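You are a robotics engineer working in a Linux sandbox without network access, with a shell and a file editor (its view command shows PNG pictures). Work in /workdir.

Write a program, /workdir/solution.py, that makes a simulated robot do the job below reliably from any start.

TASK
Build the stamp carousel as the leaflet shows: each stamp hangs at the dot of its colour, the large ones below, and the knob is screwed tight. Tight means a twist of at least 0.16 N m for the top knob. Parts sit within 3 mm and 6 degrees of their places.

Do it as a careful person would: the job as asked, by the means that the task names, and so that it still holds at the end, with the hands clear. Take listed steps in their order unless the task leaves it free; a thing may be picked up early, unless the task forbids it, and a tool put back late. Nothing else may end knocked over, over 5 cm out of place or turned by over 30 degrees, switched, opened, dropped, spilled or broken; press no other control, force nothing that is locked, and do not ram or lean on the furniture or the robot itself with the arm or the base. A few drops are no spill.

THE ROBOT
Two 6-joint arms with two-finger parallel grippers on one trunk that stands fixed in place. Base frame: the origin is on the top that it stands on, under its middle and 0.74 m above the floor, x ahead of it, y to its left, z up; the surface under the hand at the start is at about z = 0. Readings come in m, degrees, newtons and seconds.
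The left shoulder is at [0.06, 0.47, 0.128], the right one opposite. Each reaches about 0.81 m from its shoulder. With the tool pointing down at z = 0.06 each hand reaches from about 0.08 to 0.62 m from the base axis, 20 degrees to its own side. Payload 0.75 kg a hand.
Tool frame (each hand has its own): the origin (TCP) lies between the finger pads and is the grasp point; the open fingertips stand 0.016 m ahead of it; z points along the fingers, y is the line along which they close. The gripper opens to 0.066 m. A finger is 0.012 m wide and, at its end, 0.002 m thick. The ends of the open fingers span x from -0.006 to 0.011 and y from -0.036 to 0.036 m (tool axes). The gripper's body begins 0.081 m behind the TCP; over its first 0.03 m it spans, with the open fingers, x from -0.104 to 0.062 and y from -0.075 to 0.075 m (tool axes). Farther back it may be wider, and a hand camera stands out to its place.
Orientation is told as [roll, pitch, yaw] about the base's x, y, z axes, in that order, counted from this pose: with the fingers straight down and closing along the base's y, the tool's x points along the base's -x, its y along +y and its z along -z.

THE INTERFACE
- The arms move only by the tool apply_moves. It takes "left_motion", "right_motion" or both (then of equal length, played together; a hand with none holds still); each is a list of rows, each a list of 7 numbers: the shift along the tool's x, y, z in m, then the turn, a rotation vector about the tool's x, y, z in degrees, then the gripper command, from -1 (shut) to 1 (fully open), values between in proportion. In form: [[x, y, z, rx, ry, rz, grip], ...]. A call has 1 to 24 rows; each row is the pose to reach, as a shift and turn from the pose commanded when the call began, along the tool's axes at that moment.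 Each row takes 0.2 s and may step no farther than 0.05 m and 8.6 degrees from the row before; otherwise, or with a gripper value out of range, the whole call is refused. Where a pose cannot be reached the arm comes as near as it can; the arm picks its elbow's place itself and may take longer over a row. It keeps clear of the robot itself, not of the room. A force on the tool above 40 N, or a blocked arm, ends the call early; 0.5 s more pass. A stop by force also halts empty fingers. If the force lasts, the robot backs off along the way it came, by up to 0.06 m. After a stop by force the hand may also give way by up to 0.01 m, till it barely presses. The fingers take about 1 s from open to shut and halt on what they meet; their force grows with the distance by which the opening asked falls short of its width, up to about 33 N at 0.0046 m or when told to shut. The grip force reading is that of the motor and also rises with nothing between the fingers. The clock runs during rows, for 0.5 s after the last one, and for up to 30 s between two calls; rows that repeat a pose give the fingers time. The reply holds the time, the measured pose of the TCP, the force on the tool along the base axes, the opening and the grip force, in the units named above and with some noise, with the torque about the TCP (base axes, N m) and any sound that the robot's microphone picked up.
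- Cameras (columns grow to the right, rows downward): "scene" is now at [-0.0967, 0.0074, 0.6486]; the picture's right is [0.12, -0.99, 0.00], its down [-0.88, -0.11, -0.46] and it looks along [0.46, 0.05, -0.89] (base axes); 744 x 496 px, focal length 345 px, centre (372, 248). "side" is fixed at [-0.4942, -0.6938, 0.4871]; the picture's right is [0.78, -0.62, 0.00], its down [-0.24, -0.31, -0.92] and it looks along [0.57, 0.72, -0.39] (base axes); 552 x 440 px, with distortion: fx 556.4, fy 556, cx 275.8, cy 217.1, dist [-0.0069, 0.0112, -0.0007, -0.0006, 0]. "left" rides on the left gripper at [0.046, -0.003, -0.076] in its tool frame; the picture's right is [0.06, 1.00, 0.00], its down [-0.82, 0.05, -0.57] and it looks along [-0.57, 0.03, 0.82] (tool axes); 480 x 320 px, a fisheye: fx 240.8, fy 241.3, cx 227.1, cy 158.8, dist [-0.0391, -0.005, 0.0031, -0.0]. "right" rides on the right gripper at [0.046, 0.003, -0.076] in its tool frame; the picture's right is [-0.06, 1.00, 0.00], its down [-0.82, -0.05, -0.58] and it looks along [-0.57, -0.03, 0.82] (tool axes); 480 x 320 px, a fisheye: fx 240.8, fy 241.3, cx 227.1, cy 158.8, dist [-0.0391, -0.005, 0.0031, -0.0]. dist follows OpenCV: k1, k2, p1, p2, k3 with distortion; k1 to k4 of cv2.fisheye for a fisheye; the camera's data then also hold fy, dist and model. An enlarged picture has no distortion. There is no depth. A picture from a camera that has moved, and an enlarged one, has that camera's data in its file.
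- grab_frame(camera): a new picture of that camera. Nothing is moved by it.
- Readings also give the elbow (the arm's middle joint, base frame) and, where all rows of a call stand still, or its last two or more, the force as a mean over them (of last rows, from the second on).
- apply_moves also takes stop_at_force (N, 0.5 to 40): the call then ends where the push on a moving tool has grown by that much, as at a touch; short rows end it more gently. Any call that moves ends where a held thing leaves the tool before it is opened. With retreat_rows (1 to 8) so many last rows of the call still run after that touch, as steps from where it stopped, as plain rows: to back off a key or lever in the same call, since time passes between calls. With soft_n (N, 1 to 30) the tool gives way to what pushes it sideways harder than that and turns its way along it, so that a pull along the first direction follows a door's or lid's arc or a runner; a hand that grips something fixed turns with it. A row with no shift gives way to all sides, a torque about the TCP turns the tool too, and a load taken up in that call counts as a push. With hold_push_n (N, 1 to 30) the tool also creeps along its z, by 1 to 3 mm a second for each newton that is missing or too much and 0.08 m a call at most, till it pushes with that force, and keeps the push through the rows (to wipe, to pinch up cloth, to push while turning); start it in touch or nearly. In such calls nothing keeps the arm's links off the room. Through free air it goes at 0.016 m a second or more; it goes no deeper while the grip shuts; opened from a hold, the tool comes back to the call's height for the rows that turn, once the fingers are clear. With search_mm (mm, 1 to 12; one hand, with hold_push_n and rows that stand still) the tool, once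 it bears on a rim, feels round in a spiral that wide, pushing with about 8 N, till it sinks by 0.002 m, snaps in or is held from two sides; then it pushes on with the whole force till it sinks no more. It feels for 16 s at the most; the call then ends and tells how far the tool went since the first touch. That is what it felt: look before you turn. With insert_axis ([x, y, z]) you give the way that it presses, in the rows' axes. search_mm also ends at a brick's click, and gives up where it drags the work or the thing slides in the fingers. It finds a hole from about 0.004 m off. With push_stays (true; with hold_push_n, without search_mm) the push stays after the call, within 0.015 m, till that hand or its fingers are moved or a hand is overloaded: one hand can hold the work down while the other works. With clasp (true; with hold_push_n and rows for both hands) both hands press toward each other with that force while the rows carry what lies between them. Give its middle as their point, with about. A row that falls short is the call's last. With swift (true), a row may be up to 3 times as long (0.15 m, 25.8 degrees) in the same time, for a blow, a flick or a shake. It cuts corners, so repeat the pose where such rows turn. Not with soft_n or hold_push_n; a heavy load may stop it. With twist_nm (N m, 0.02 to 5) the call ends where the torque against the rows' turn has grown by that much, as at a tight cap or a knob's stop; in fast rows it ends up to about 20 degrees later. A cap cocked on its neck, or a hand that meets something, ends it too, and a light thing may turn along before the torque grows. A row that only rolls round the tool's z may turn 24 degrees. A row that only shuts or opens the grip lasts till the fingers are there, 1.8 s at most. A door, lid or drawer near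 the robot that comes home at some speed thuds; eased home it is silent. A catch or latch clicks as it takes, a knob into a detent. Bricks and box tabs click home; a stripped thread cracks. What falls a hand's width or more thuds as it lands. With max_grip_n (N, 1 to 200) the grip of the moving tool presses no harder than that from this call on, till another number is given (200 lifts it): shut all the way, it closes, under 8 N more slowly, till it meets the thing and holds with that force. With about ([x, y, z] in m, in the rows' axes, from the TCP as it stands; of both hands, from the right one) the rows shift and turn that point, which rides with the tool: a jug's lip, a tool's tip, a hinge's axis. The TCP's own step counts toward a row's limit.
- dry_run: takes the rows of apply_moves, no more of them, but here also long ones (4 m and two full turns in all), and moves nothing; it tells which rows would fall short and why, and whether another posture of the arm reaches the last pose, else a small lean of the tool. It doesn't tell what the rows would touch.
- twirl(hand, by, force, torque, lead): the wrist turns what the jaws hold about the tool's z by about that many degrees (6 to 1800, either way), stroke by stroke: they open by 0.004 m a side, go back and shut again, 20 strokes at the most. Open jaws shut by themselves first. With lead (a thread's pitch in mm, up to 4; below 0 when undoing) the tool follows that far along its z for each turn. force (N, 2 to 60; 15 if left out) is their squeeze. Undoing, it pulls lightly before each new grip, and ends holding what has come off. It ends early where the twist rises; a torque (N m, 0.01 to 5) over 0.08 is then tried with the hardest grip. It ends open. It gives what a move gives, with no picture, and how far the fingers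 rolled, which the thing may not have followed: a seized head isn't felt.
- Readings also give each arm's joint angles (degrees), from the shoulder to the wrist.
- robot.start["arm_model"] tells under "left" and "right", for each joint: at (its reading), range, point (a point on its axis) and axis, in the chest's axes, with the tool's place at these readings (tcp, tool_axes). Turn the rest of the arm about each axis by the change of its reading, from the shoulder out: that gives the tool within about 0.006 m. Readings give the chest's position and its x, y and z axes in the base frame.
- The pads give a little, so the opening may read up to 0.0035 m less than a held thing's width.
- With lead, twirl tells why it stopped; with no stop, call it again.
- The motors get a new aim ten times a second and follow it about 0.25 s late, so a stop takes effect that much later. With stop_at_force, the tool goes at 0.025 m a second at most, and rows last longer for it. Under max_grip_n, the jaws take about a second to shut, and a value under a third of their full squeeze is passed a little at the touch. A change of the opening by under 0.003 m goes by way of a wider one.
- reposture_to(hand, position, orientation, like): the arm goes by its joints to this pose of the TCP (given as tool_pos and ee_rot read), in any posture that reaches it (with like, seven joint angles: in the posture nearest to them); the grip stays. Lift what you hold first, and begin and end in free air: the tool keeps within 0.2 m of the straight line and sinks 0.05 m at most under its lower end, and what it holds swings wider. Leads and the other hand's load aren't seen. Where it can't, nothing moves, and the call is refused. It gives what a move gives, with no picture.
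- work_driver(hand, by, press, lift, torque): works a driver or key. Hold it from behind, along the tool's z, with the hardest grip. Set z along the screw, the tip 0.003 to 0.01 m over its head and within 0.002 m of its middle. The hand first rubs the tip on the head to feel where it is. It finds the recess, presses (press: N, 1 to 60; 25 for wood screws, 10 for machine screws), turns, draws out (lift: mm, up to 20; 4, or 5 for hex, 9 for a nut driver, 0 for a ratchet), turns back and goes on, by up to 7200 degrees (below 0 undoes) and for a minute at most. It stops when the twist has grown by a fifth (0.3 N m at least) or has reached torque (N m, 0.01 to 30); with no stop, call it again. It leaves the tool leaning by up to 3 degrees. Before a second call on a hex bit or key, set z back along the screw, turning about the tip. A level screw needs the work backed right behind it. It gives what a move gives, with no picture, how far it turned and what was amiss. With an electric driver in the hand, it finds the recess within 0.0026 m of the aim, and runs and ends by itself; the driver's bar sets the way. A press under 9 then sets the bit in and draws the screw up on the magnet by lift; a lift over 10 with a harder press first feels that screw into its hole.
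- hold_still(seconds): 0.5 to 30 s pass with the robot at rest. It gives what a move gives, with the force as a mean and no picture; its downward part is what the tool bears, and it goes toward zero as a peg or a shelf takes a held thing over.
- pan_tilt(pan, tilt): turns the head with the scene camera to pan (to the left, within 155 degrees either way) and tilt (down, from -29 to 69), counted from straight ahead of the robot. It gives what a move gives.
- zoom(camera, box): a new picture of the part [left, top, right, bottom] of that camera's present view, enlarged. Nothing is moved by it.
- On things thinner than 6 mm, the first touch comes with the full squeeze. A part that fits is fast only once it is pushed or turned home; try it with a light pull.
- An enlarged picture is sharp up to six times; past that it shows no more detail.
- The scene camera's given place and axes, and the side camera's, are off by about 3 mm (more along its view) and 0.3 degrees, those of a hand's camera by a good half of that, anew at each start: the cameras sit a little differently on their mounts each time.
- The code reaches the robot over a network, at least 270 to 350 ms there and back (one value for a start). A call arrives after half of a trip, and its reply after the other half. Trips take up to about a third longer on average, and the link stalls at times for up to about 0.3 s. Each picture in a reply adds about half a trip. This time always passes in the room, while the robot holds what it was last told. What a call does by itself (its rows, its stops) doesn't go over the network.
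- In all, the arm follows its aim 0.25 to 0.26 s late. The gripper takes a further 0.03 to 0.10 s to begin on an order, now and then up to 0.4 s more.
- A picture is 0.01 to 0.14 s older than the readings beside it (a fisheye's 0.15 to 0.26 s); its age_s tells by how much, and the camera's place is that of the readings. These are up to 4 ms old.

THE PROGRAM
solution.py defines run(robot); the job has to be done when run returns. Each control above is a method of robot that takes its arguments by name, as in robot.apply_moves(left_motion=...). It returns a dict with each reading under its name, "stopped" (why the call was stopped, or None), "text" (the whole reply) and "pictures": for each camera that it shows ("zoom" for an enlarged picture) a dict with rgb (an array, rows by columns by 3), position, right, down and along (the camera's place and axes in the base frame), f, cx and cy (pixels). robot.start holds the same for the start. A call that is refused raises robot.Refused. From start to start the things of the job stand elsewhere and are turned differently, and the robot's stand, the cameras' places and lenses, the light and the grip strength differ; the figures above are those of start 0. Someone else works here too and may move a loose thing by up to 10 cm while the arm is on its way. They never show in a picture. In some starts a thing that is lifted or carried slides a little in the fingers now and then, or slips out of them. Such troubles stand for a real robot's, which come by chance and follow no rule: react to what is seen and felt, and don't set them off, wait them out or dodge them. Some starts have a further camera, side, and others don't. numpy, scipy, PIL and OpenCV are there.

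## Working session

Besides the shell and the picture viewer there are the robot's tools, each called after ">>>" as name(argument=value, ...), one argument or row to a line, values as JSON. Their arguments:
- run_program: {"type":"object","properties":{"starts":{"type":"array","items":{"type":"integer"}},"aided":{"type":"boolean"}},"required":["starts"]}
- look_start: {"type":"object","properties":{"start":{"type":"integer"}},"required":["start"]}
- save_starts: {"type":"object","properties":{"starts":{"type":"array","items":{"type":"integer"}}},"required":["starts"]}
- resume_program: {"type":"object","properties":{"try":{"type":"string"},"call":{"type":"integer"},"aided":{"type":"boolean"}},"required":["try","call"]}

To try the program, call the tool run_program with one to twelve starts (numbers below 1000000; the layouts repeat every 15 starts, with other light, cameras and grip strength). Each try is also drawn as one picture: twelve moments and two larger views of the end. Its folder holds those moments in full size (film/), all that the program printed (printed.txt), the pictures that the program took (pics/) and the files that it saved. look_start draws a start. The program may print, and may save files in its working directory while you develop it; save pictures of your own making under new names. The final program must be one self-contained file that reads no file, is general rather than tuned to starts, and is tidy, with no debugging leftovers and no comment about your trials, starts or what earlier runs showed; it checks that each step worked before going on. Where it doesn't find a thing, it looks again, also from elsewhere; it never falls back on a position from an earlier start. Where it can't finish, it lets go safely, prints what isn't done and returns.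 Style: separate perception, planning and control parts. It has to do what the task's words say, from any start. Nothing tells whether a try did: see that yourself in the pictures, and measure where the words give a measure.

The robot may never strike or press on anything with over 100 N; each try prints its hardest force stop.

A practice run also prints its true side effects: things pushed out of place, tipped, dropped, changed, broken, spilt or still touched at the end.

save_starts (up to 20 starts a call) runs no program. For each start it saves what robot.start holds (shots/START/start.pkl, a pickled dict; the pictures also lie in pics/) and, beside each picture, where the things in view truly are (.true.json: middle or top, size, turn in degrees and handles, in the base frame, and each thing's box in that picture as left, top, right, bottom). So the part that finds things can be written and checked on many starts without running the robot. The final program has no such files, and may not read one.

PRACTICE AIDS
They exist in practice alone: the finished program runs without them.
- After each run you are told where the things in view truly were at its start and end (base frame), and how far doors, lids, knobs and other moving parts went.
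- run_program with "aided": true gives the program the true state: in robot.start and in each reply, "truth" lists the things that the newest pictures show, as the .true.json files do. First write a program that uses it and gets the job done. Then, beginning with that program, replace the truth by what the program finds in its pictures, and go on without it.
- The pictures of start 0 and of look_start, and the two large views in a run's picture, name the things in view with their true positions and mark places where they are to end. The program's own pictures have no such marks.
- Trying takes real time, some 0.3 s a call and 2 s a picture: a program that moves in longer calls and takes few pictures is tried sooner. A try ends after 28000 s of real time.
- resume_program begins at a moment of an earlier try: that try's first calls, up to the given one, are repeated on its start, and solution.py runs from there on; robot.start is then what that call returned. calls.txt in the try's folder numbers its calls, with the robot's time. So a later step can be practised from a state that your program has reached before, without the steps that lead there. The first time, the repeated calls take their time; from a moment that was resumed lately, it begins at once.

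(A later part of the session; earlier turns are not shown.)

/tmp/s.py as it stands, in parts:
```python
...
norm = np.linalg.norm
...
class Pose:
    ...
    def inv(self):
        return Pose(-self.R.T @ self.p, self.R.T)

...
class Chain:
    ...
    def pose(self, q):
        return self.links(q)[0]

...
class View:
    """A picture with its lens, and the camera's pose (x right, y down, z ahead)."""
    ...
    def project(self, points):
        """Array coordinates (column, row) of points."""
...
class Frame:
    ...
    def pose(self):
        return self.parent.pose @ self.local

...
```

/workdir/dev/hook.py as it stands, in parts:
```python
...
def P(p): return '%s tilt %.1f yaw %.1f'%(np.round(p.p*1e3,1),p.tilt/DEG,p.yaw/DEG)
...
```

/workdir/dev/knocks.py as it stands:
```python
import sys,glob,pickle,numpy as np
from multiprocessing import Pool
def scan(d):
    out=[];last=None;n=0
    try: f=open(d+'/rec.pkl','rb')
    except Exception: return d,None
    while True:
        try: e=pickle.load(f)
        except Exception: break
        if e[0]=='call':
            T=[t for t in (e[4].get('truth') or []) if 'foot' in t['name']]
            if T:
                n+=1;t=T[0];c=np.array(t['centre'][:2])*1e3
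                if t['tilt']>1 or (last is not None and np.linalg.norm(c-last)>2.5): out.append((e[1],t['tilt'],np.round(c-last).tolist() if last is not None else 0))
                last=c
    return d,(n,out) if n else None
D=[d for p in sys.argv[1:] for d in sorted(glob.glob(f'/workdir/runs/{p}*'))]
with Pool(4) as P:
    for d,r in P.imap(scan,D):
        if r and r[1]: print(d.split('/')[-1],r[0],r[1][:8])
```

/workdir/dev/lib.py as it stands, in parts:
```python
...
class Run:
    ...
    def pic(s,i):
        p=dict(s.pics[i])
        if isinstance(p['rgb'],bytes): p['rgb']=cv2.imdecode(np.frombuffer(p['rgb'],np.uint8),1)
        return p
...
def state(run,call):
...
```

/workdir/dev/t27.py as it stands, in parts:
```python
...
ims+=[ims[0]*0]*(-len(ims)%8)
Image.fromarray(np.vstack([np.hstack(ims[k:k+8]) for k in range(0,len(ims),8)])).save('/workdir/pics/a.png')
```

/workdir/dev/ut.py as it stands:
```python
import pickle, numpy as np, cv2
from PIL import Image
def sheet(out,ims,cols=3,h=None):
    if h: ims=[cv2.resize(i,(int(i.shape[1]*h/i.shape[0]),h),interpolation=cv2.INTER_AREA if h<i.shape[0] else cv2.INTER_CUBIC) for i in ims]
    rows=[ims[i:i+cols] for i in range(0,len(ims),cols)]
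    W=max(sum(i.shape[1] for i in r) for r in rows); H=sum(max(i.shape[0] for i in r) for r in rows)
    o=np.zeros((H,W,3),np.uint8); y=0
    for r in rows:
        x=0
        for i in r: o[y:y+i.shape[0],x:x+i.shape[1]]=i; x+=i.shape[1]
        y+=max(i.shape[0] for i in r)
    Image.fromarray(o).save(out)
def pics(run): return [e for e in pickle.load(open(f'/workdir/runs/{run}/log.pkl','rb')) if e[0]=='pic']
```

>>> run_program(
  starts=[3,18,13,28,1,5,6,8,9,0],
  aided=true,
)

```text
start 3: the program ran to its end; ended at 1154 s after 670 calls; force stops 0; side effects: none; picture: runs/044_start3/film.png
truly, at the start (base frame, m): carousel foot middle [0.131, 0.017, 0.09], turned -82.0 degrees; short sleeve middle [0.211, 0.17, 0.032], turned -81.0 degrees; large wheel middle [0.137, 0.286, 0.018], turned -56.0 degrees; large stamp middle [0.137, -0.195, 0.035], turned -84.0 degrees; large stamp middle [0.014, -0.266, 0.035], turned -84.0 degrees; large stamp middle [0.084, -0.317, 0.035], turned -84.0 degrees; large stamp middle [0.196, -0.13, 0.035], turned -84.0 degrees; large stamp middle [0.067, -0.143, 0.035], turned -84.0 degrees; large stamp middle [0.208, -0.246, 0.035], turned -84.0 degrees; large stamp middle [0.008, -0.207, 0.035], turned -84.0 degrees; large stamp middle [0.143, -0.253, 0.035], turned -84.0 degrees; long sleeve middle [0.15, 0.159, 0.037], turned -81.0 degrees; small wheel middle [0.035, 0.176, 0.018], turned -56.0 degrees; small stamp middle [0.019, -0.324, 0.035], turned -84.0 degrees; small stamp middle [0.073, -0.201, 0.035], turned -84.0 degrees; small stamp middle [0.002, -0.149, 0.035], turned -84.0 degrees
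truly, at the end (base frame, m): carousel foot middle [0.131, 0.017, 0.09], turned -82.0 degrees; short sleeve middle [0.131, 0.018, 0.046], turned -100.0 degrees; large wheel middle [0.131, 0.018, 0.08], turned -140.0 degrees; large stamp middle [0.088, 0.069, 0.069], turned 124.0 degrees; large stamp middle [0.065, 0.024, 0.069], turned 143.0 degrees; large stamp middle [0.081, -0.025, 0.069], turned -153.0 degrees; large stamp middle [0.125, -0.049, 0.069], turned -78.0 degrees; large stamp middle [0.174, -0.034, 0.069], turned -78.0 degrees; large stamp middle [0.197, 0.012, 0.069], turned -22.0 degrees; large stamp middle [0.182, 0.061, 0.069], turned 11.0 degrees; large stamp middle [0.137, 0.084, 0.069], turned 87.0 degrees; long sleeve middle [0.131, 0.017, 0.119], turned -86.0 degrees; small wheel middle [0.132, 0.017, 0.158], turned -119.0 degrees; small stamp middle [0.099, 0.035, 0.147], turned 95.0 degrees; small stamp middle [0.105, -0.009, 0.147], turned -79.0 degrees; small stamp middle [0.147, -0.017, 0.147], turned -105.0 degrees
Setback: the red large stamp slipped out of the right hand
Setback: the teal large stamp slipped out of the right hand
Setback: the red small stamp slipped out of the right hand
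The carousel is built, its knob tight.

start 18: the program ran to its end; ended at 1174 s after 735 calls; force stops 0; side effects: none; picture: runs/044_start18/film.png
truly, at the start (base frame, m): carousel foot middle [0.131, 0.017, 0.09], turned -82.0 degrees; short sleeve middle [0.211, 0.17, 0.032], turned -81.0 degrees; large wheel middle [0.137, 0.286, 0.018], turned -56.0 degrees; large stamp middle [0.137, -0.195, 0.035], turned -84.0 degrees; large stamp middle [0.014, -0.266, 0.035], turned -84.0 degrees; large stamp middle [0.084, -0.317, 0.035], turned -84.0 degrees; large stamp middle [0.196, -0.13, 0.035], turned -84.0 degrees; large stamp middle [0.067, -0.143, 0.035], turned -84.0 degrees; large stamp middle [0.208, -0.246, 0.035], turned -84.0 degrees; large stamp middle [0.008, -0.207, 0.035], turned -84.0 degrees; large stamp middle [0.143, -0.253, 0.035], turned -84.0 degrees; long sleeve middle [0.15, 0.159, 0.037], turned -81.0 degrees; small wheel middle [0.035, 0.176, 0.018], turned -56.0 degrees; small stamp middle [0.019, -0.324, 0.035], turned -84.0 degrees; small stamp middle [0.073, -0.201, 0.035], turned -84.0 degrees; small stamp middle [0.002, -0.149, 0.035], turned -84.0 degrees
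truly, at the end (base frame, m): carousel foot middle [0.131, 0.017, 0.09], turned -82.0 degrees; short sleeve middle [0.131, 0.018, 0.046], turned 9.0 degrees; large wheel middle [0.131, 0.018, 0.08], turned 17.0 degrees; large stamp middle [0.15, -0.046, 0.069], turned -89.0 degrees; large stamp middle [0.191, -0.013, 0.069], turned -10.0 degrees; large stamp middle [0.195, 0.038, 0.069], turned 58.0 degrees; large stamp middle [0.163, 0.077, 0.069], turned 113.0 degrees; large stamp middle [0.111, 0.081, 0.069], turned 139.0 degrees; large stamp middle [0.073, 0.049, 0.069], turned -143.0 degrees; large stamp middle [0.068, -0.002, 0.069], turned -143.0 degrees; large stamp middle [0.1, -0.04, 0.069], turned -67.0 degrees; long sleeve middle [0.131, 0.017, 0.119], turned -90.0 degrees; small wheel middle [0.132, 0.017, 0.158], turned -115.0 degrees; small stamp middle [0.097, 0.032, 0.147], turned 98.0 degrees; small stamp middle [0.106, -0.01, 0.147], turned 31.0 degrees; small stamp middle [0.15, -0.016, 0.147], turned -104.0 degrees
Setback: the short sleeve slipped out of the left hand
Setback: the teal large stamp slipped out of the right hand
Setback: the red large stamp slipped out of the right hand
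Setback: the red small stamp slipped out of the right hand
The carousel is built, its knob tight.

start 13: the program ran to its end; ended at 2278 s after 691 calls; force stops 0; side effects: sc large orange on the floor; picture: runs/044_start13/film.png
truly, at the start (base frame, m): carousel foot middle [0.143, 0.009, 0.09], turned -61.0 degrees; short sleeve middle [0.195, 0.165, 0.032], turned -92.0 degrees; large wheel middle [0.143, 0.293, 0.018], turned -67.0 degrees; large stamp middle [0.145, -0.223, 0.035], turned -88.0 degrees; large stamp middle [0.017, -0.286, 0.035], turned -88.0 degrees; large stamp middle [0.083, -0.342, 0.035], turned -88.0 degrees; large stamp middle [0.208, -0.163, 0.035], turned -88.0 degrees; large stamp middle [0.078, -0.167, 0.035], turned -88.0 degrees; large stamp middle [0.211, -0.28, 0.035], turned -88.0 degrees; large stamp middle [0.015, -0.227, 0.035], turned -88.0 degrees; large stamp middle [0.146, -0.282, 0.035], turned -88.0 degrees; long sleeve middle [0.133, 0.165, 0.037], turned -92.0 degrees; small wheel middle [0.023, 0.202, 0.018], turned -67.0 degrees; small stamp middle [0.018, -0.344, 0.035], turned -88.0 degrees; small stamp middle [0.08, -0.225, 0.035], turned -88.0 degrees; small stamp middle [0.013, -0.169, 0.035], turned -88.0 degrees
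truly, at the end (base frame, m): carousel foot middle [0.143, 0.009, 0.09], turned -62.0 degrees; short sleeve middle [0.143, 0.009, 0.046], turned -109.0 degrees; large wheel middle [0.143, 0.009, 0.08], turned -90.0 degrees; large stamp middle [0.077, 0.01, 0.069], turned 174.0 degrees; large stamp middle [-0.22, -0.1, -0.726], turned -159.0 degrees; large stamp middle [0.143, -0.057, 0.069], turned 121.0 degrees; large stamp middle [0.19, -0.038, 0.069], turned 176.0 degrees; large stamp middle [0.211, 0.01, 0.069], turned 44.0 degrees; large stamp middle [0.191, 0.057, 0.069], turned 109.0 degrees; large stamp middle [0.143, 0.077, 0.069], turned 100.0 degrees; large stamp middle [0.096, 0.056, 0.069], turned -176.0 degrees; long sleeve middle [0.132, 0.165, 0.037], turned -92.0 degrees; small wheel middle [0.022, 0.202, 0.018], turned -66.0 degrees; small stamp middle [0.018, -0.344, 0.035], turned -88.0 degrees; small stamp middle [0.08, -0.225, 0.035], turned -88.0 degrees; small stamp middle [0.013, -0.169, 0.035], turned -88.0 degrees
Setback: the orange large stamp slipped out of the right hand
Setback: the green large stamp slipped out of the right hand
Setback: the red large stamp slipped out of the right hand
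Setback: the orange large stamp is nowhere to be seen
Setback: the orange large stamp is nowhere to be seen
Setback: the orange large stamp is nowhere to be seen
Setback: the orange large stamp is nowhere to be seen
Setback: the orange large stamp is nowhere to be seen
  picture = self.robot.grab_frame(camera=self.name)["pictures"][self.name]
              ~~~~~~~~~~~~~~~~~~~~~^^^^^^^^^^^^^^^^^^
  File "solution.py", line 2679, in f
    assert _S['clock']<globals().get('CAP',2200), 'dev cap'
           ^^^^^^^^^^^^^^^^^^^^^^^^^^^^^^^^^^^^^
AssertionError: dev cap

start 28: the program ran to its end; ended at 1230 s after 709 calls; force stops 0; side effects: none; picture: runs/044_start28/film.png
truly, at the start (base frame, m): carousel foot middle [0.143, 0.009, 0.09], turned -61.0 degrees; short sleeve middle [0.195, 0.165, 0.032], turned -92.0 degrees; large wheel middle [0.143, 0.293, 0.018], turned -67.0 degrees; large stamp middle [0.145, -0.223, 0.035], turned -88.0 degrees; large stamp middle [0.017, -0.286, 0.035], turned -88.0 degrees; large stamp middle [0.083, -0.342, 0.035], turned -88.0 degrees; large stamp middle [0.208, -0.163, 0.035], turned -88.0 degrees; large stamp middle [0.078, -0.167, 0.035], turned -88.0 degrees; large stamp middle [0.212, -0.28, 0.035], turned -88.0 degrees; large stamp middle [0.015, -0.227, 0.035], turned -88.0 degrees; large stamp middle [0.147, -0.282, 0.035], turned -88.0 degrees; long sleeve middle [0.133, 0.165, 0.037], turned -92.0 degrees; small wheel middle [0.022, 0.202, 0.018], turned -67.0 degrees; small stamp middle [0.018, -0.344, 0.035], turned -88.0 degrees; small stamp middle [0.08, -0.225, 0.035], turned -88.0 degrees; small stamp middle [0.013, -0.169, 0.035], turned -88.0 degrees
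truly, at the end (base frame, m): carousel foot middle [0.143, 0.009, 0.09], turned -62.0 degrees; short sleeve middle [0.143, 0.009, 0.046], turned -107.0 degrees; large wheel middle [0.143, 0.009, 0.08], turned 12.0 degrees; large stamp middle [0.156, -0.056, 0.069], turned 15.0 degrees; large stamp middle [0.198, -0.027, 0.069], turned -19.0 degrees; large stamp middle [0.209, 0.024, 0.069], turned 153.0 degrees; large stamp middle [0.18, 0.065, 0.069], turned 108.0 degrees; large stamp middle [0.129, 0.074, 0.069], turned 134.0 degrees; large stamp middle [0.088, 0.046, 0.069], turned -152.0 degrees; large stamp middle [0.077, -0.004, 0.069], turned -155.0 degrees; large stamp middle [0.106, -0.046, 0.069], turned -73.0 degrees; long sleeve middle [0.143, 0.009, 0.119], turned -107.0 degrees; small wheel middle [0.143, 0.009, 0.158], turned 28.0 degrees; small stamp middle [0.16, -0.024, 0.147], turned -32.0 degrees; small stamp middle [0.181, 0.016, 0.147], turned 53.0 degrees; small stamp middle [0.149, 0.045, 0.147], turned 115.0 degrees
Setback: the teal large stamp slipped out of the right hand
Setback: the red large stamp slipped out of the right hand
Setback: the white small stamp slipped out of the right hand
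The carousel is built, its knob tight.

start 1: the program ran to its end; ended at 1227 s after 800 calls; force stops 0; side effects: none; picture: runs/044_start1/film.png
truly, at the start (base frame, m): carousel foot middle [0.138, -0.006, 0.09], turned -77.0 degrees; short sleeve middle [0.201, 0.15, 0.032], turned -83.0 degrees; large wheel middle [0.131, 0.268, 0.018], turned -58.0 degrees; large stamp middle [0.137, -0.222, 0.035], turned -91.0 degrees; large stamp middle [0.006, -0.279, 0.035], turned -91.0 degrees; large stamp middle [0.071, -0.338, 0.035], turned -91.0 degrees; large stamp middle [0.202, -0.164, 0.035], turned -91.0 degrees; large stamp middle [0.072, -0.163, 0.035], turned -91.0 degrees; large stamp middle [0.201, -0.281, 0.035], turned -91.0 degrees; large stamp middle [0.007, -0.221, 0.035], turned -91.0 degrees; large stamp middle [0.136, -0.281, 0.035], turned -91.0 degrees; long sleeve middle [0.14, 0.141, 0.037], turned -83.0 degrees; small wheel middle [0.025, 0.161, 0.018], turned -58.0 degrees; small stamp middle [0.006, -0.338, 0.035], turned -91.0 degrees; small stamp middle [0.072, -0.221, 0.035], turned -91.0 degrees; small stamp middle [0.007, -0.162, 0.035], turned -91.0 degrees
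truly, at the end (base frame, m): carousel foot middle [0.138, -0.006, 0.09], turned -77.0 degrees; short sleeve middle [0.138, -0.005, 0.046], turned -98.0 degrees; large wheel middle [0.138, -0.005, 0.08], turned -126.0 degrees; large stamp middle [0.084, 0.033, 0.069], turned 138.0 degrees; large stamp middle [0.072, -0.016, 0.069], turned 151.0 degrees; large stamp middle [0.099, -0.059, 0.069], turned -141.0 degrees; large stamp middle [0.149, -0.071, 0.069], turned 6.0 degrees; large stamp middle [0.192, -0.044, 0.069], turned -82.0 degrees; large stamp middle [0.204, 0.005, 0.069], turned 18.0 degrees; large stamp middle [0.177, 0.049, 0.069], turned 17.0 degrees; large stamp middle [0.128, 0.06, 0.069], turned 99.0 degrees; long sleeve middle [0.138, -0.006, 0.119], turned -92.0 degrees; small wheel middle [0.139, -0.006, 0.158], turned -116.0 degrees; small stamp middle [0.104, 0.011, 0.147], turned 89.0 degrees; small stamp middle [0.112, -0.032, 0.147], turned -94.0 degrees; small stamp middle [0.155, -0.039, 0.147], turned -113.0 degrees
Setback: the short sleeve slipped out of the left hand
Setback: the purple large stamp slipped out of the right hand
Setback: the blue large stamp slipped out of the right hand
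Setback: the green large stamp slipped out of the right hand
The carousel is built, its knob tight.

start 5: the program ran to its end; ended at 1332 s after 735 calls; force stops 0; side effects: none; picture: runs/044_start5/film.png
truly, at the start (base frame, m): carousel foot middle [0.138, 0.009, 0.09], turned -109.0 degrees; short sleeve middle [0.202, 0.169, 0.032], turned -88.0 degrees; large wheel middle [0.141, 0.292, 0.018], turned -63.0 degrees; large stamp middle [0.154, -0.211, 0.035], turned -91.0 degrees; large stamp middle [0.023, -0.269, 0.035], turned -91.0 degrees; large stamp middle [0.088, -0.328, 0.035], turned -91.0 degrees; large stamp middle [0.22, -0.154, 0.035], turned -91.0 degrees; large stamp middle [0.09, -0.152, 0.035], turned -91.0 degrees; large stamp middle [0.218, -0.271, 0.035], turned -91.0 degrees; large stamp middle [0.024, -0.21, 0.035], turned -91.0 degrees; large stamp middle [0.153, -0.27, 0.035], turned -91.0 degrees; long sleeve middle [0.14, 0.164, 0.037], turned -88.0 degrees; small wheel middle [0.027, 0.193, 0.018], turned -63.0 degrees; small stamp middle [0.023, -0.327, 0.035], turned -91.0 degrees; small stamp middle [0.089, -0.211, 0.035], turned -91.0 degrees; small stamp middle [0.025, -0.152, 0.035], turned -91.0 degrees
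truly, at the end (base frame, m): carousel foot middle [0.138, 0.009, 0.09], turned -109.0 degrees; short sleeve middle [0.138, 0.01, 0.046], turned -104.0 degrees; large wheel middle [0.139, 0.009, 0.08], turned 144.0 degrees; large stamp middle [0.177, 0.063, 0.069], turned 114.0 degrees; large stamp middle [0.128, 0.075, 0.069], turned 65.0 degrees; large stamp middle [0.085, 0.049, 0.069], turned 135.0 degrees; large stamp middle [0.073, -0.001, 0.069], turned -114.0 degrees; large stamp middle [0.1, -0.044, 0.069], turned -151.0 degrees; large stamp middle [0.149, -0.056, 0.069], turned -72.0 degrees; large stamp middle [0.193, -0.029, 0.069], turned -19.0 degrees; large stamp middle [0.204, 0.02, 0.069], turned 145.0 degrees; long sleeve middle [0.139, 0.01, 0.119], turned -93.0 degrees; small wheel middle [0.139, 0.009, 0.158], turned -120.0 degrees; small stamp middle [0.106, 0.03, 0.146], turned 125.0 degrees; small stamp middle [0.257, -0.083, 0.009], turned 56.0 degrees; small stamp middle [0.154, -0.025, 0.147], turned -109.0 degrees
Setback: the orange large stamp slipped out of the right hand
Setback: the pink large stamp slipped out of the right hand
Setback: the green large stamp slipped out of the right hand
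Setback: the teal large stamp slipped out of the right hand
Setback: the red small stamp slipped out of the right hand
Setback: there is no way to take the red small stamp
Setback: there is no way to take the red small stamp
Setback: there is no way to take the red small stamp
Setback: there is no way to take the red small stamp
Setback: there is no way to take the red small stamp
Setback: there is no way to take the red small stamp
Setback: there is no way to take the red small stamp
Setback: there is no way to take the red small stamp
Setback: there is no way to take the red small stamp
Setback: there is no way to take the red small stamp
Setback: there is no way to take the red small stamp
Setback: there is no way to take the red small stamp
Not done: hanging the red small stamp; checking the small wheel; putting on the knob; tightening the knob.

start 6: the program ran to its end; ended at 1171 s after 734 calls; force stops 0; side effects: none; picture: runs/044_start6/film.png
truly, at the start (base frame, m): carousel foot middle [0.145, -0.037, 0.09], turned -83.0 degrees; short sleeve middle [0.199, 0.141, 0.032], turned -92.0 degrees; large wheel middle [0.147, 0.269, 0.018], turned -67.0 degrees; large stamp middle [0.154, -0.229, 0.035], turned -92.0 degrees; large stamp middle [0.022, -0.283, 0.035], turned -92.0 degrees; large stamp middle [0.085, -0.344, 0.035], turned -92.0 degrees; large stamp middle [0.221, -0.173, 0.035], turned -92.0 degrees; large stamp middle [0.091, -0.168, 0.035], turned -92.0 degrees; large stamp middle [0.217, -0.29, 0.035], turned -92.0 degrees; large stamp middle [0.024, -0.224, 0.035], turned -92.0 degrees; large stamp middle [0.152, -0.287, 0.035], turned -92.0 degrees; long sleeve middle [0.137, 0.141, 0.037], turned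 -92.0 degrees; small wheel middle [0.026, 0.178, 0.018], turned -67.0 degrees; small stamp middle [0.02, -0.341, 0.035], turned -92.0 degrees; small stamp middle [0.089, -0.227, 0.035], turned -92.0 degrees; small stamp middle [0.026, -0.166, 0.035], turned -92.0 degrees
truly, at the end (base frame, m): carousel foot middle [0.144, -0.036, 0.09], turned -85.0 degrees; short sleeve middle [0.143, -0.036, 0.046], turned -100.0 degrees; large wheel middle [0.143, -0.036, 0.08], turned -165.0 degrees; large stamp middle [0.126, 0.028, 0.069], turned 151.0 degrees; large stamp middle [0.086, -0.003, 0.069], turned -174.0 degrees; large stamp middle [0.08, -0.053, 0.069], turned -36.0 degrees; large stamp middle [0.111, -0.093, 0.069], turned 4.0 degrees; large stamp middle [0.161, -0.1, 0.069], turned 118.0 degrees; large stamp middle [0.201, -0.069, 0.069], turned 49.0 degrees; large stamp middle [0.207, -0.018, 0.069], turned 27.0 degrees; large stamp middle [0.176, 0.021, 0.069], turned 113.0 degrees; long sleeve middle [0.144, -0.036, 0.119], turned -103.0 degrees; small wheel middle [0.144, -0.036, 0.158], turned 166.0 degrees; small stamp middle [0.153, 0.0, 0.147], turned -10.0 degrees; small stamp middle [0.112, -0.016, 0.147], turned 112.0 degrees; small stamp middle [0.115, -0.06, 0.147], turned -118.0 degrees
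Setback: the teal large stamp slipped out of the right hand
Setback: the purple large stamp slipped out of the right hand
Setback: the white small stamp slipped out of the right hand
Setback: the green small stamp slipped out of the right hand
Setback: the yellow small stamp slipped out of the right hand
The carousel is built, its knob tight.

start 8: the program ran to its end; ended at 1187 s after 709 calls; force stops 0; side effects: none; picture: runs/044_start8/film.png
truly, at the start (base frame, m): carousel foot middle [0.173, 0.015, 0.09], turned -81.0 degrees; short sleeve middle [0.213, 0.153, 0.032], turned -85.0 degrees; large wheel middle [0.146, 0.274, 0.018], turned -60.0 degrees; large stamp middle [0.128, -0.205, 0.035], turned -84.0 degrees; large stamp middle [0.004, -0.275, 0.035], turned -84.0 degrees; large stamp middle [0.074, -0.327, 0.035], turned -84.0 degrees; large stamp middle [0.187, -0.14, 0.035], turned -84.0 degrees; large stamp middle [0.058, -0.153, 0.035], turned -84.0 degrees; large stamp middle [0.198, -0.257, 0.035], turned -84.0 degrees; large stamp middle [-0.002, -0.217, 0.035], turned -84.0 degrees; large stamp middle [0.133, -0.263, 0.035], turned -84.0 degrees; long sleeve middle [0.152, 0.146, 0.037], turned -85.0 degrees; small wheel middle [0.037, 0.17, 0.018], turned -60.0 degrees; small stamp middle [0.01, -0.334, 0.035], turned -84.0 degrees; small stamp middle [0.063, -0.211, 0.035], turned -84.0 degrees; small stamp middle [-0.007, -0.159, 0.035], turned -84.0 degrees
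truly, at the end (base frame, m): carousel foot middle [0.173, 0.015, 0.09], turned -81.0 degrees; short sleeve middle [0.173, 0.016, 0.046], turned -93.0 degrees; large wheel middle [0.174, 0.015, 0.08], turned -133.0 degrees; large stamp middle [0.125, 0.061, 0.069], turned 132.0 degrees; large stamp middle [0.106, 0.013, 0.069], turned 144.0 degrees; large stamp middle [0.128, -0.033, 0.069], turned 18.0 degrees; large stamp middle [0.177, -0.051, 0.069], turned -85.0 degrees; large stamp middle [0.222, -0.029, 0.069], turned -56.0 degrees; large stamp middle [0.24, 0.018, 0.069], turned 15.0 degrees; large stamp middle [0.218, 0.064, 0.069], turned 15.0 degrees; large stamp middle [0.171, 0.082, 0.069], turned 91.0 degrees; long sleeve middle [0.173, 0.015, 0.119], turned -102.0 degrees; small wheel middle [0.173, 0.015, 0.158], turned 32.0 degrees; small stamp middle [0.193, -0.016, 0.147], turned 118.0 degrees; small stamp middle [0.21, 0.025, 0.147], turned 70.0 degrees; small stamp middle [0.175, 0.052, 0.147], turned 117.0 degrees
Setback: the large wheel slipped out of the left hand
Setback: the teal large stamp slipped out of the right hand
Setback: the white small stamp slipped out of the right hand
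Setback: the green small stamp slipped out of the right hand
Setback: the knob slipped out of the left hand
The carousel is built, its knob tight.

start 9: the program ran to its end; ended at 2203 s after 692 calls; force stops 0; side effects: none; picture: runs/044_start9/film.png
truly, at the start (base frame, m): carousel foot middle [0.16, -0.045, 0.09], turned -102.0 degrees; short sleeve middle [0.218, 0.176, 0.032], turned -80.0 degrees; large wheel middle [0.14, 0.291, 0.018], turned -55.0 degrees; large stamp middle [0.142, -0.231, 0.035], turned -90.0 degrees; large stamp middle [0.012, -0.289, 0.035], turned -90.0 degrees; large stamp middle [0.077, -0.347, 0.035], turned -90.0 degrees; large stamp middle [0.207, -0.172, 0.035], turned -90.0 degrees; large stamp middle [0.077, -0.172, 0.035], turned -90.0 degrees; large stamp middle [0.207, -0.289, 0.035], turned -90.0 degrees; large stamp middle [0.012, -0.23, 0.035], turned -90.0 degrees; large stamp middle [0.142, -0.289, 0.035], turned -90.0 degrees; long sleeve middle [0.157, 0.163, 0.037], turned -80.0 degrees; small wheel middle [0.041, 0.177, 0.018], turned -55.0 degrees; small stamp middle [0.012, -0.348, 0.035], turned -90.0 degrees; small stamp middle [0.077, -0.231, 0.035], turned -90.0 degrees; small stamp middle [0.012, -0.172, 0.035], turned -90.0 degrees
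truly, at the end (base frame, m): carousel foot middle [0.16, -0.045, 0.09], turned -102.0 degrees; short sleeve middle [0.16, -0.045, 0.046], turned -98.0 degrees; large wheel middle [0.16, -0.045, 0.08], turned -12.0 degrees; large stamp middle [0.146, -0.11, 0.069], turned -49.0 degrees; large stamp middle [0.195, -0.101, 0.068], turned 42.0 degrees; large stamp middle [0.226, -0.06, 0.068], turned -22.0 degrees; large stamp middle [0.217, -0.009, 0.068], turned -8.0 degrees; large stamp middle [0.175, 0.02, 0.068], turned 103.0 degrees; large stamp middle [0.125, 0.011, 0.069], turned 111.0 degrees; large stamp middle [0.095, -0.086, 0.018], turned -95.0 degrees; large stamp middle [0.135, -0.326, 0.022], turned 94.0 degrees; long sleeve middle [0.156, 0.166, 0.037], turned -80.0 degrees; small wheel middle [0.04, 0.179, 0.018], turned -54.0 degrees; small stamp middle [0.012, -0.348, 0.035], turned -90.0 degrees; small stamp middle [0.077, -0.231, 0.035], turned -90.0 degrees; small stamp middle [0.012, -0.172, 0.035], turned -90.0 degrees
Setback: the orange large stamp slipped out of the right hand
Setback: the pink large stamp slipped out of the right hand
Setback: the purple large stamp slipped out of the right hand
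Setback: the purple large stamp is nowhere to be seen
Setback: the purple large stamp is nowhere to be seen
Setback: the purple large stamp is nowhere to be seen
Setback: the purple large stamp is nowhere to be seen
Setback: the purple large stamp is nowhere to be seen
  picture = self.robot.grab_frame(camera=self.name)["pictures"][self.name]
              ~~~~~~~~~~~~~~~~~~~~~^^^^^^^^^^^^^^^^^^
  File "solution.py", line 2679, in f
    assert _S['clock']<globals().get('CAP',2200), 'dev cap'
           ^^^^^^^^^^^^^^^^^^^^^^^^^^^^^^^^^^^^^
AssertionError: dev cap

start 0: the program ran to its end; ended at 2203 s after 660 calls; force stops 0; side effects: none; picture: runs/044_start0/film.png
truly, at the start (base frame, m): carousel foot middle [0.144, -0.024, 0.09], turned -67.0 degrees; short sleeve middle [0.198, 0.158, 0.032], turned -89.0 degrees; large wheel middle [0.141, 0.283, 0.018], turned -64.0 degrees; large stamp middle [0.138, -0.228, 0.035], turned -88.0 degrees; large stamp middle [0.01, -0.291, 0.035], turned -88.0 degrees; large stamp middle [0.077, -0.347, 0.035], turned -88.0 degrees; large stamp middle [0.201, -0.168, 0.035], turned -88.0 degrees; large stamp middle [0.071, -0.172, 0.035], turned -88.0 degrees; large stamp middle [0.205, -0.285, 0.035], turned -88.0 degrees; large stamp middle [0.008, -0.232, 0.035], turned -88.0 degrees; large stamp middle [0.14, -0.287, 0.035], turned -88.0 degrees; long sleeve middle [0.137, 0.155, 0.037], turned -89.0 degrees; small wheel middle [0.024, 0.187, 0.018], turned -64.0 degrees; small stamp middle [0.012, -0.349, 0.035], turned -88.0 degrees; small stamp middle [0.073, -0.23, 0.035], turned -88.0 degrees; small stamp middle [0.006, -0.174, 0.035], turned -88.0 degrees
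truly, at the end (base frame, m): carousel foot middle [0.144, -0.024, 0.09], turned -67.0 degrees; short sleeve middle [0.144, -0.024, 0.046], turned -98.0 degrees; large wheel middle [0.144, -0.024, 0.08], turned -78.0 degrees; large stamp middle [0.079, -0.036, 0.069], turned 162.0 degrees; large stamp middle [0.108, -0.079, 0.069], turned -165.0 degrees; large stamp middle [0.158, -0.088, 0.069], turned 176.0 degrees; large stamp middle [0.201, -0.061, 0.069], turned -32.0 degrees; large stamp middle [0.211, -0.01, 0.069], turned -10.0 degrees; large stamp middle [0.182, 0.033, 0.069], turned 67.0 degrees; large stamp middle [0.131, 0.042, 0.069], turned 65.0 degrees; large stamp middle [-0.036, -0.03, 0.014], turned -78.0 degrees; long sleeve middle [0.136, 0.155, 0.037], turned -89.0 degrees; small wheel middle [0.024, 0.187, 0.018], turned -64.0 degrees; small stamp middle [0.012, -0.349, 0.035], turned -88.0 degrees; small stamp middle [0.073, -0.23, 0.035], turned -88.0 degrees; small stamp middle [0.006, -0.174, 0.035], turned -88.0 degrees
Setback: the pink large stamp slipped out of the right hand
Setback: the blue large stamp slipped out of the right hand
Setback: the pink large stamp is nowhere to be seen
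Setback: the pink large stamp is nowhere to be seen
Setback: the pink large stamp is nowhere to be seen
Setback: the pink large stamp is nowhere to be seen
Setback: the pink large stamp is nowhere to be seen
  picture = self.robot.grab_frame(camera=self.name)["pictures"][self.name]
              ~~~~~~~~~~~~~~~~~~~~~^^^^^^^^^^^^^^^^^^
  File "solution.py", line 2679, in f
    assert _S['clock']<globals().get('CAP',2200), 'dev cap'
           ^^^^^^^^^^^^^^^^^^^^^^^^^^^^^^^^^^^^^
AssertionError: dev cap
```

```bash
cd /workdir/dev && python3 knocks.py 044; cd ..; grep -c INJECT runs/044_*/log.txt | tr '\n' ' '; cd dev; python3 - <<'E'
from lib import *
I=[]
for run,pt in (('044_start5',(.257,-.083,.01)),('044_start9',(.095,-.086,.018)),('044_start0',(-.036,-.03,.014))):
    r=Run(run); got=[]
    ks=[k for k in r.pics if isinstance(k,int)][::-1]
    seen=set()
    for k in ks[:150]:
        v=View(r.pic(k)); P=np.array(pt); u=v.project(P[None])[0]
        key=tuple(np.round(v.pose.p,1))
        if v.pose.inv()(P)[2]>0 and 30<u[0]<v.size[0]-30 and 30<u[1]<v.size[1]-30 and key not in seen:
            seen.add(key); im=v.rgb.copy(); cv2.circle(im,tuple(u.astype(int)),25,(0,255,255),1); cv2.putText(im,'%s %d'%(run[-6:],k),(3,16),0,.55,(0,255,255),2); got.append(im)
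    print(run,len(got))
    I+=(got+[np.zeros((100,100,3),np.uint8)]*4)[:4]
sheet('/workdir/pics/a.png',I,4,380)
E
```

```text
runs/044_start0/log.txt:2 runs/044_start1/log.txt:3 runs/044_start13/log.txt:3 runs/044_start18/log.txt:3 runs/044_start28/log.txt:3 runs/044_start3/log.txt:3 runs/044_start5/log.txt:5 runs/044_start6/log.txt:5 runs/044_start8/log.txt:3 runs/044_start9/log.txt:3 044_start5 6
044_start9 10
044_start0 9
```

View /workdir/pics/a.png

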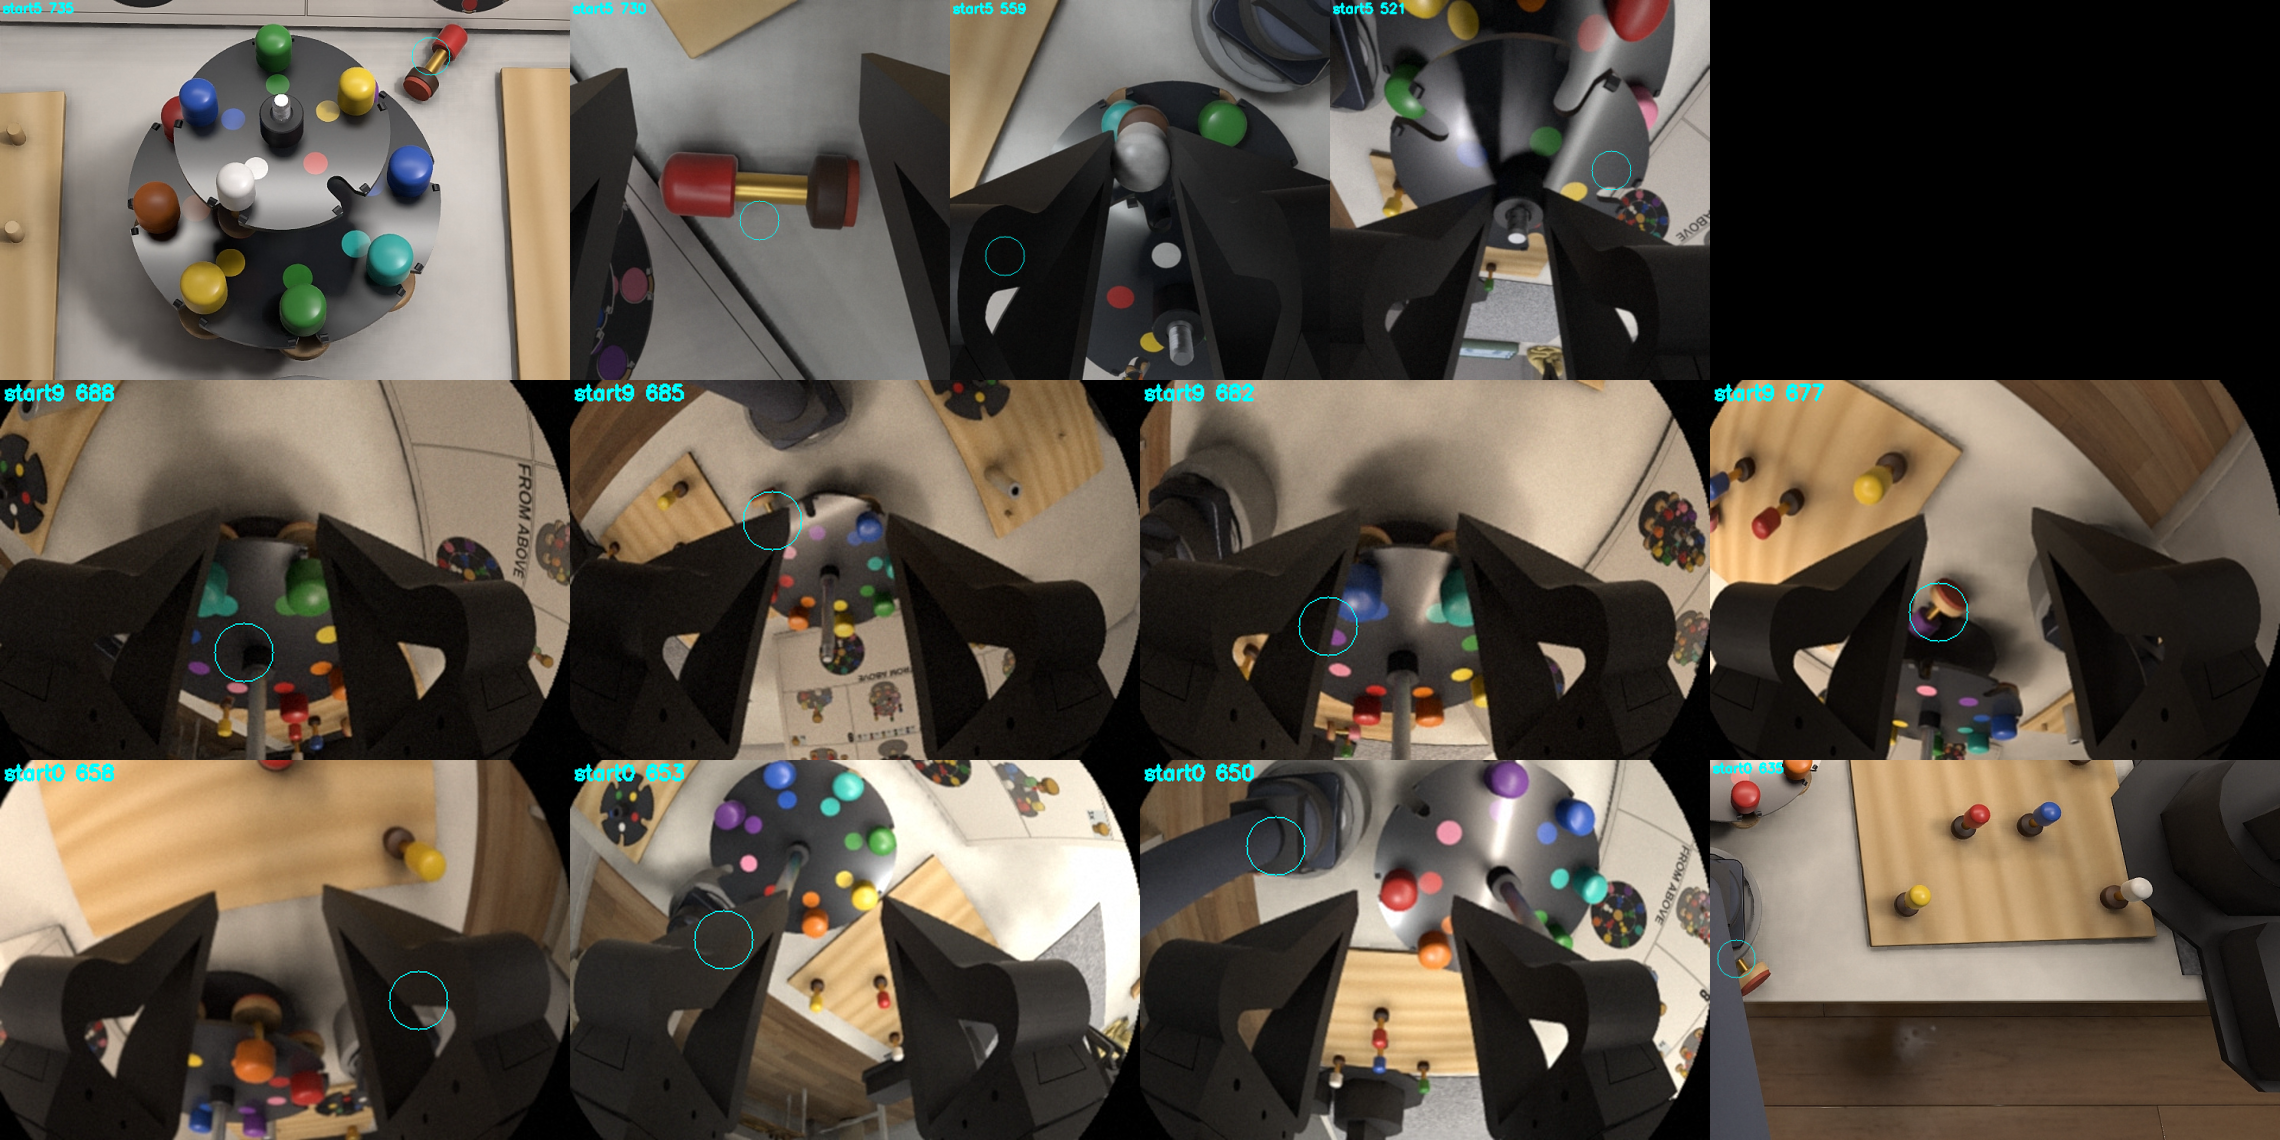

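```bash
cd /workdir && grep -v -E "  fit |stock|route" runs/044_start5/log.txt | sed -n '/INJECT red small/,$p' | grep -A28 -m1 "look_closer red small" | cut -c1-170; grep "== " runs/044_start5/log.txt | tail -30 | head -8;  grep -E "INJECT|== |purple" runs/044_start9/log.txt | sed -n '/INJECT purple/,$p' | head -8 | cut -c1-150; sed -n 1,30p dev/t27.py
```

```text
[628 1067s]   -- look_closer red small stamp
[630 1073s]     travel right [ 233. -137.  100.] miss [-0.1  0.6  2. ] q [ 61.   7. 105.   3.  69.  -2.] F [-0.5, 1.3, 3.0] w 31.5
[631 1073s]     seen red small stamp right [239.9 -69.3   9.9] tilt 93.4 yaw 147.7 err [ 5.1 -0.6 -0.7] true tilt 92
[631 1073s]   LOSE red small stamp [239.9 -69.3   9.9] tilt 93.4 yaw 147.7 err [ 5.1 -0.6 -0.7] true tilt 92
[631 1073s] SETBACK there is no way to take the red small stamp
[631 1073s] == recover
[633 1079s]     travel right [ 287. -364.  180.] miss [0.1 1.  0.2] q [ 24. -20. 120.   3.  82.  -2.] F [4.7, 3.6, 2.1] w 31.5
[634 1079s]     seen foot scene [142.9   8.7   0. ] tilt 0.1 yaw -0.0 err [ 4.9 -0.2  0.5] true tilt 0
[634 1079s]     seen small wheel scene [143.1   9.  148.1] tilt 0.4 yaw 6.0 err [ 4.3 -0.   0.1] true tilt 0
[634 1079s]     seen large wheel scene [142.8   8.8  70.2] tilt 0.2 yaw -125.6 err [ 3.8 -0.3  0.2] true tilt 0
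[636 1079s]   found red small stamp fit 844 0.92 [238.7 -69.1  12. ] tilt 93.1 yaw 147.3 err [ 3.9 -0.4  1.5] true tilt 92
[636 1079s] == hang_next small wheel
[637 1079s]   -- look_closer red small stamp
[639 1096s]     travel right [ 233. -137.  100.] miss [ 0.1 -0.8  0.3] q [ 61.   7. 106.   3.  69.  -2.] F [-3.4, -6.4, -1.6] w 31.5
[640 1096s]     seen red small stamp right [239.8 -69.2   9.9] tilt 93.4 yaw 147.6 err [ 5.  -0.5 -0.6] true tilt 92
[640 1096s]   LOSE red small stamp [239.8 -69.2   9.9] tilt 93.4 yaw 147.6 err [ 5.  -0.5 -0.6] true tilt 92
[640 1096s] SETBACK there is no way to take the red small stamp
[640 1096s] == recover
[642 1102s]     travel right [ 287. -364.  180.] miss [ 0.5  1.5 -0.3] q [ 24. -20. 120.   3.  82.  -2.] F [4.8, 3.0, 2.1] w 31.5
[643 1102s]     seen foot scene [142.8   8.8   0. ] tilt 0.1 yaw -0.0 err [ 4.8 -0.1  0.5] true tilt 0
[643 1102s]     seen small wheel scene [143.1   9.  148.1] tilt 0.2 yaw 6.0 err [4.3 0.  0.1] true tilt 0
[643 1102s]     seen large wheel scene [142.8   8.8  70.3] tilt 0.2 yaw -125.6 err [ 3.8 -0.2  0.3] true tilt 0
[645 1102s]   found red small stamp fit 891 0.92 [238.7 -69.   11.9] tilt 93.1 yaw 147.4 err [ 4.  -0.3  1.5] true tilt 92
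[645 1102s] == hang_next small wheel
[646 1102s]   -- look_closer red small stamp
[648 1119s]     travel right [ 233. -137.  100.] miss [-0.8 -0.5  0.2] q [ 61.   7. 106.   3.  69.  -2.] F [-3.2, -6.5, 0.7] w 31.5
[649 1119s]     seen red small stamp right [239.9 -69.2   9.7] tilt 93.4 yaw 147.7 err [ 5.2 -0.5 -0.8] true tilt 92
[649 1119s]   LOSE red small stamp [239.9 -69.2   9.7] tilt 93.4 yaw 147.7 err [ 5.2 -0.5 -0.8] true tilt 92
[649 1119s] SETBACK there is no way to take the red small stamp
[540 918s] == recover
[546 923s] == hang_next small wheel
[567 968s] == hang_next small wheel
[586 1000s] == hang_next small wheel
[605 1033s] == hang_next small wheel
[627 1067s] == hang_next small wheel
[631 1073s] == recover
[636 1079s] == hang_next small wheel
[174 363s]   >> INJECT purple large stamp [ 55.3 -77.1  59.3] tilt 0.9 yaw -28.3
[176 365s]   LOSE purple large stamp [ 56.8 -59.3  51.2] tilt 1.1 yaw -28.9 no truth
[177 367s] SETBACK the purple large stamp slipped out of the right hand
[177 367s] == recover
[199 372s] == hang_next large wheel
[213 520s] == hang_next large wheel
[232 552s] == hang_next large wheel
[251 582s] == hang_next large wheel
from lib import *
import re,time
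from PIL import Image
from multiprocessing import Pool
def cases():
    for d in sorted(glob.glob('/workdir/runs/0[123]*')):
        if d.split('/')[-1][:3] not in RUNS: continue
        L=open(d+'/log.txt').read()
        for m in re.finditer(r'SETBACK the (\w+) wheel slipped.*?\[(\d+) \d+s\] == recover',L,re.S): yield d.split('/')[-1],m[1],int(m[2])
def one(x):
    n,nm,c=x; R=Run(n); j=state(R,c); w=j.world; part=getattr(w,nm+'_wheel')
    for t in w.tools.values(): t.read(R.calls[max(m for m in R.calls if m<min(k for k in R.kw if k>c) and 'left_ee_rot' in R.calls[m][2])][2])
    ks=[k for k in R.kw if k>c and R.kw[k]['camera']=='scene' and k<c+30]
    T=[t for k in ks for t in R.calls[k][2].get('truth',[]) if nm+' wheel' in t['name']]
    if not T: return None
    T=T[min(1,len(T)-1)]; ctr=np.array(T['centre'])
    def mk(k):
        v=View(R.pic(k),w.overhead); v.pose=w.overhead.pose; return v
    v=min((mk(k) for k in ks if R.pic(k)['f']<1000),key=lambda v:norm(v.project(ctr)-v.size/2))
    t=time.time(); best=[]
    m0=World.merit
    def m(v,p,f): r=m0(v,p,f); best.append((r,f)); return r
    w.merit=m
    tile=min(World.TILES,key=lambda t:norm(t-ctr))
    w.spot(v,[part],tile+UP*.004,.16) if ctr[2]<.07 else w.spot(v,[part],w.large_wheel.pose(UP*.004),.102)
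    if not best: print(n,nm,'no candidates',ctr); return None
    r,f=max(best,key=lambda x:x[0])
    print(n,nm,'LOST' if part.lost else 'found','%.2f share %.2f'%(r,f.share),np.round((f.pose(part.shape.middle)-ctr)*1e3),'tilt %.0f true %s'%(f.pose.tilt/DEG,T['tilt']),'gap %.1f'%(gaps(f.pose(part.shape.skin),w.solids([part])).min()*1e3),len(best),'%.1fs'%(time.time()-t),flush=True)
    im=draw(v,f); u=v.project(ctr); rr=int(.11*v.focal[0]/norm(ctr-v.pose.p)); return cv2.resize(cv2.getRectSubPix(im,(2*rr,2*rr),tuple(map(float,u))),(240,240))
RUNS=sys.argv[1:] or ('019','028','030','033')
```

```bash
cd /workdir/dev && cat ../src/40_views.py | sed -n 1,95p; cat > t33.py <<'E'
from lib import *
R=Run('044_start9'); j=state(R,177); w=j.world; part=[s for s in w.large_wheel.stamps if s.colour=='purple'][0]
ctr=np.array([.095,-.086,.018]); I=[]
for k in [k for k in R.kw if 177<k<213]:
    v=View(R.pic(k)); u=v.project(ctr)
    if v.pose.inv()(ctr)[2]>0 and (u>10).all() and (u<v.size-10).all():
        rr=int(.06*v.focal[0]/norm(ctr-v.pose.p)); im=cv2.resize(cv2.getRectSubPix(v.rgb,(2*rr,2*rr),tuple(map(float,u))),(240,240)); cv2.putText(im,'%d %d'%(k,rr),(3,16),0,.55,(0,255,255),2); I.append(im)
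sheet('/workdir/pics/a.png',I,6,240)
E
python3 t33.py
```

```text
# =============================================================================
# Perception: pictures, and fitting shapes to their edges
# =============================================================================


class View:
    """A picture with its lens, and the camera's pose (x right, y down, z ahead)."""

    def __init__(self, picture, camera=None):
        self.camera = camera
        self.rgb = np.ascontiguousarray(picture["rgb"], np.uint8)
        self.size = np.array(self.rgb.shape[1::-1])
        self.focal = np.array([picture["f"], picture.get("fy", picture["f"])])
        self.centre = np.array([picture["cx"], picture["cy"]])
        self.fisheye = picture["dist"] if picture.get("model") == "fisheye" else None
        axes = np.c_[picture["right"], picture["down"], picture["along"]]
        self.pose = Pose(picture["position"], Rotation.from_matrix(axes).as_matrix())
        self._tones = self._ridges = None

    def project(self, points):
        """Array coordinates (column, row) of points."""
        q = (np.asarray(points) - self.pose.p) @ self.pose.R
        if self.fisheye is None:
            plane = q[..., :2] / np.maximum(q[..., 2:], 1e-4)
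        else:
            angle = np.arctan2(norm(q[..., :2], axis=-1, keepdims=True), q[..., 2:])
            plane = unit(q[..., :2]) * angle * np.polyval([*self.fisheye[::-1], 1], angle ** 2)
        return plane * self.focal + self.centre - 0.5

    def shows(self, pixels, border=3):
        return ((pixels > border) & (pixels < self.size - 1 - border)).all(-1)

    def paint(self, rim, centre):
        """The median colour somewhat inside the points of a rim, against the camera's white."""
        pixels = self.project(centre + 0.7 * (rim - centre))
        return np.median(sample(self.rgb, pixels), axis=0) / self.camera.white

    @property
    def tones(self):
        """The picture in Lab, with colour weighted up against shading."""
        if self._tones is None:
            lab = cv2.cvtColor(self.rgb.astype(np.float32) / 255, cv2.COLOR_RGB2Lab)
            self._tones = cv2.GaussianBlur(lab * np.float32([1, 1.4, 1.4]), (0, 0), 0.8)
        return self._tones

    @property
    def ridges(self):
        """Thin edges as a field of doubled angles, of nearly equal weight, weak or strong."""
        if self._ridges is None:
            soft = cv2.GaussianBlur(self.tones, (0, 0), 0.8)
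            gx, gy = (cv2.Sobel(soft, cv2.CV_32F, *d, scale=1 / 8) for d in ((1, 0), (0, 1)))
            xx, xy, yy = (gx * gx).sum(2), (gx * gy).sum(2), (gy * gy).sum(2)
            power = xx + yy
            angle = 0.5 * np.arctan2(2 * xy, xx - yy)
            u, v = np.meshgrid(*(np.arange(n, dtype=np.float32) for n in self.size))
            beside = [cv2.remap(power, u + k * np.cos(angle), v + k * np.sin(angle),
                                cv2.INTER_LINEAR) for k in (-1, 1, -3, 3)]
            crest = (power >= beside[0]) & (power >= beside[1])
            weight = crest / (power + beside[2] + beside[3] + 0.4)
            self._ridges = np.dstack([(xx - yy) * weight, 2 * xy * weight]).astype(np.float32)
        return self._ridges


def sample(image, pixels):
    """Image values at an array of (column, row) positions."""
    pixels = np.asarray(pixels, np.float32)
    grid = pixels.reshape(len(pixels), -1, 2)
    values = cv2.remap(image, grid, None, cv2.INTER_LINEAR, borderMode=cv2.BORDER_REPLICATE)
    return values.reshape(pixels.shape[:-1] + image.shape[2:])


def colour_gap(seen, name):
    """How unlike a named paint a colour is, allowing for shade and for some sheen."""
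    seen, paint = ((c - np.mean(c)) / max(np.max(c), 0.05) for c in (seen, np.array(PAINTS[name])))
    strength = np.clip(seen @ paint / max(paint @ paint, 1e-9), 0.7, 1.15)
    return norm(seen - strength * paint)


class Outline:
    """The edges that things should show in a view: points, pixels and normals in the picture.

    Things and screens are (shape, pose); screens only hide.
    """

    def __init__(self, view, things, screens=()):
        points, ways, names, owners = [], [], [], []
        for k, (shape, pose) in enumerate(things):
            p, w, n = shape.edges(pose.inv()(view.pose.p))
            points.append(pose(p))
            ways.append(w @ pose.R.T)
            names.append(n)
            owners.append(np.full(len(p), k))
        points, ways, owners = np.vstack(points), np.vstack(ways), np.concatenate(owners)
        keep = np.flatnonzero(view.shows(view.project(points)))
        for k, (shape, pose) in enumerate([*things, *screens]):
```

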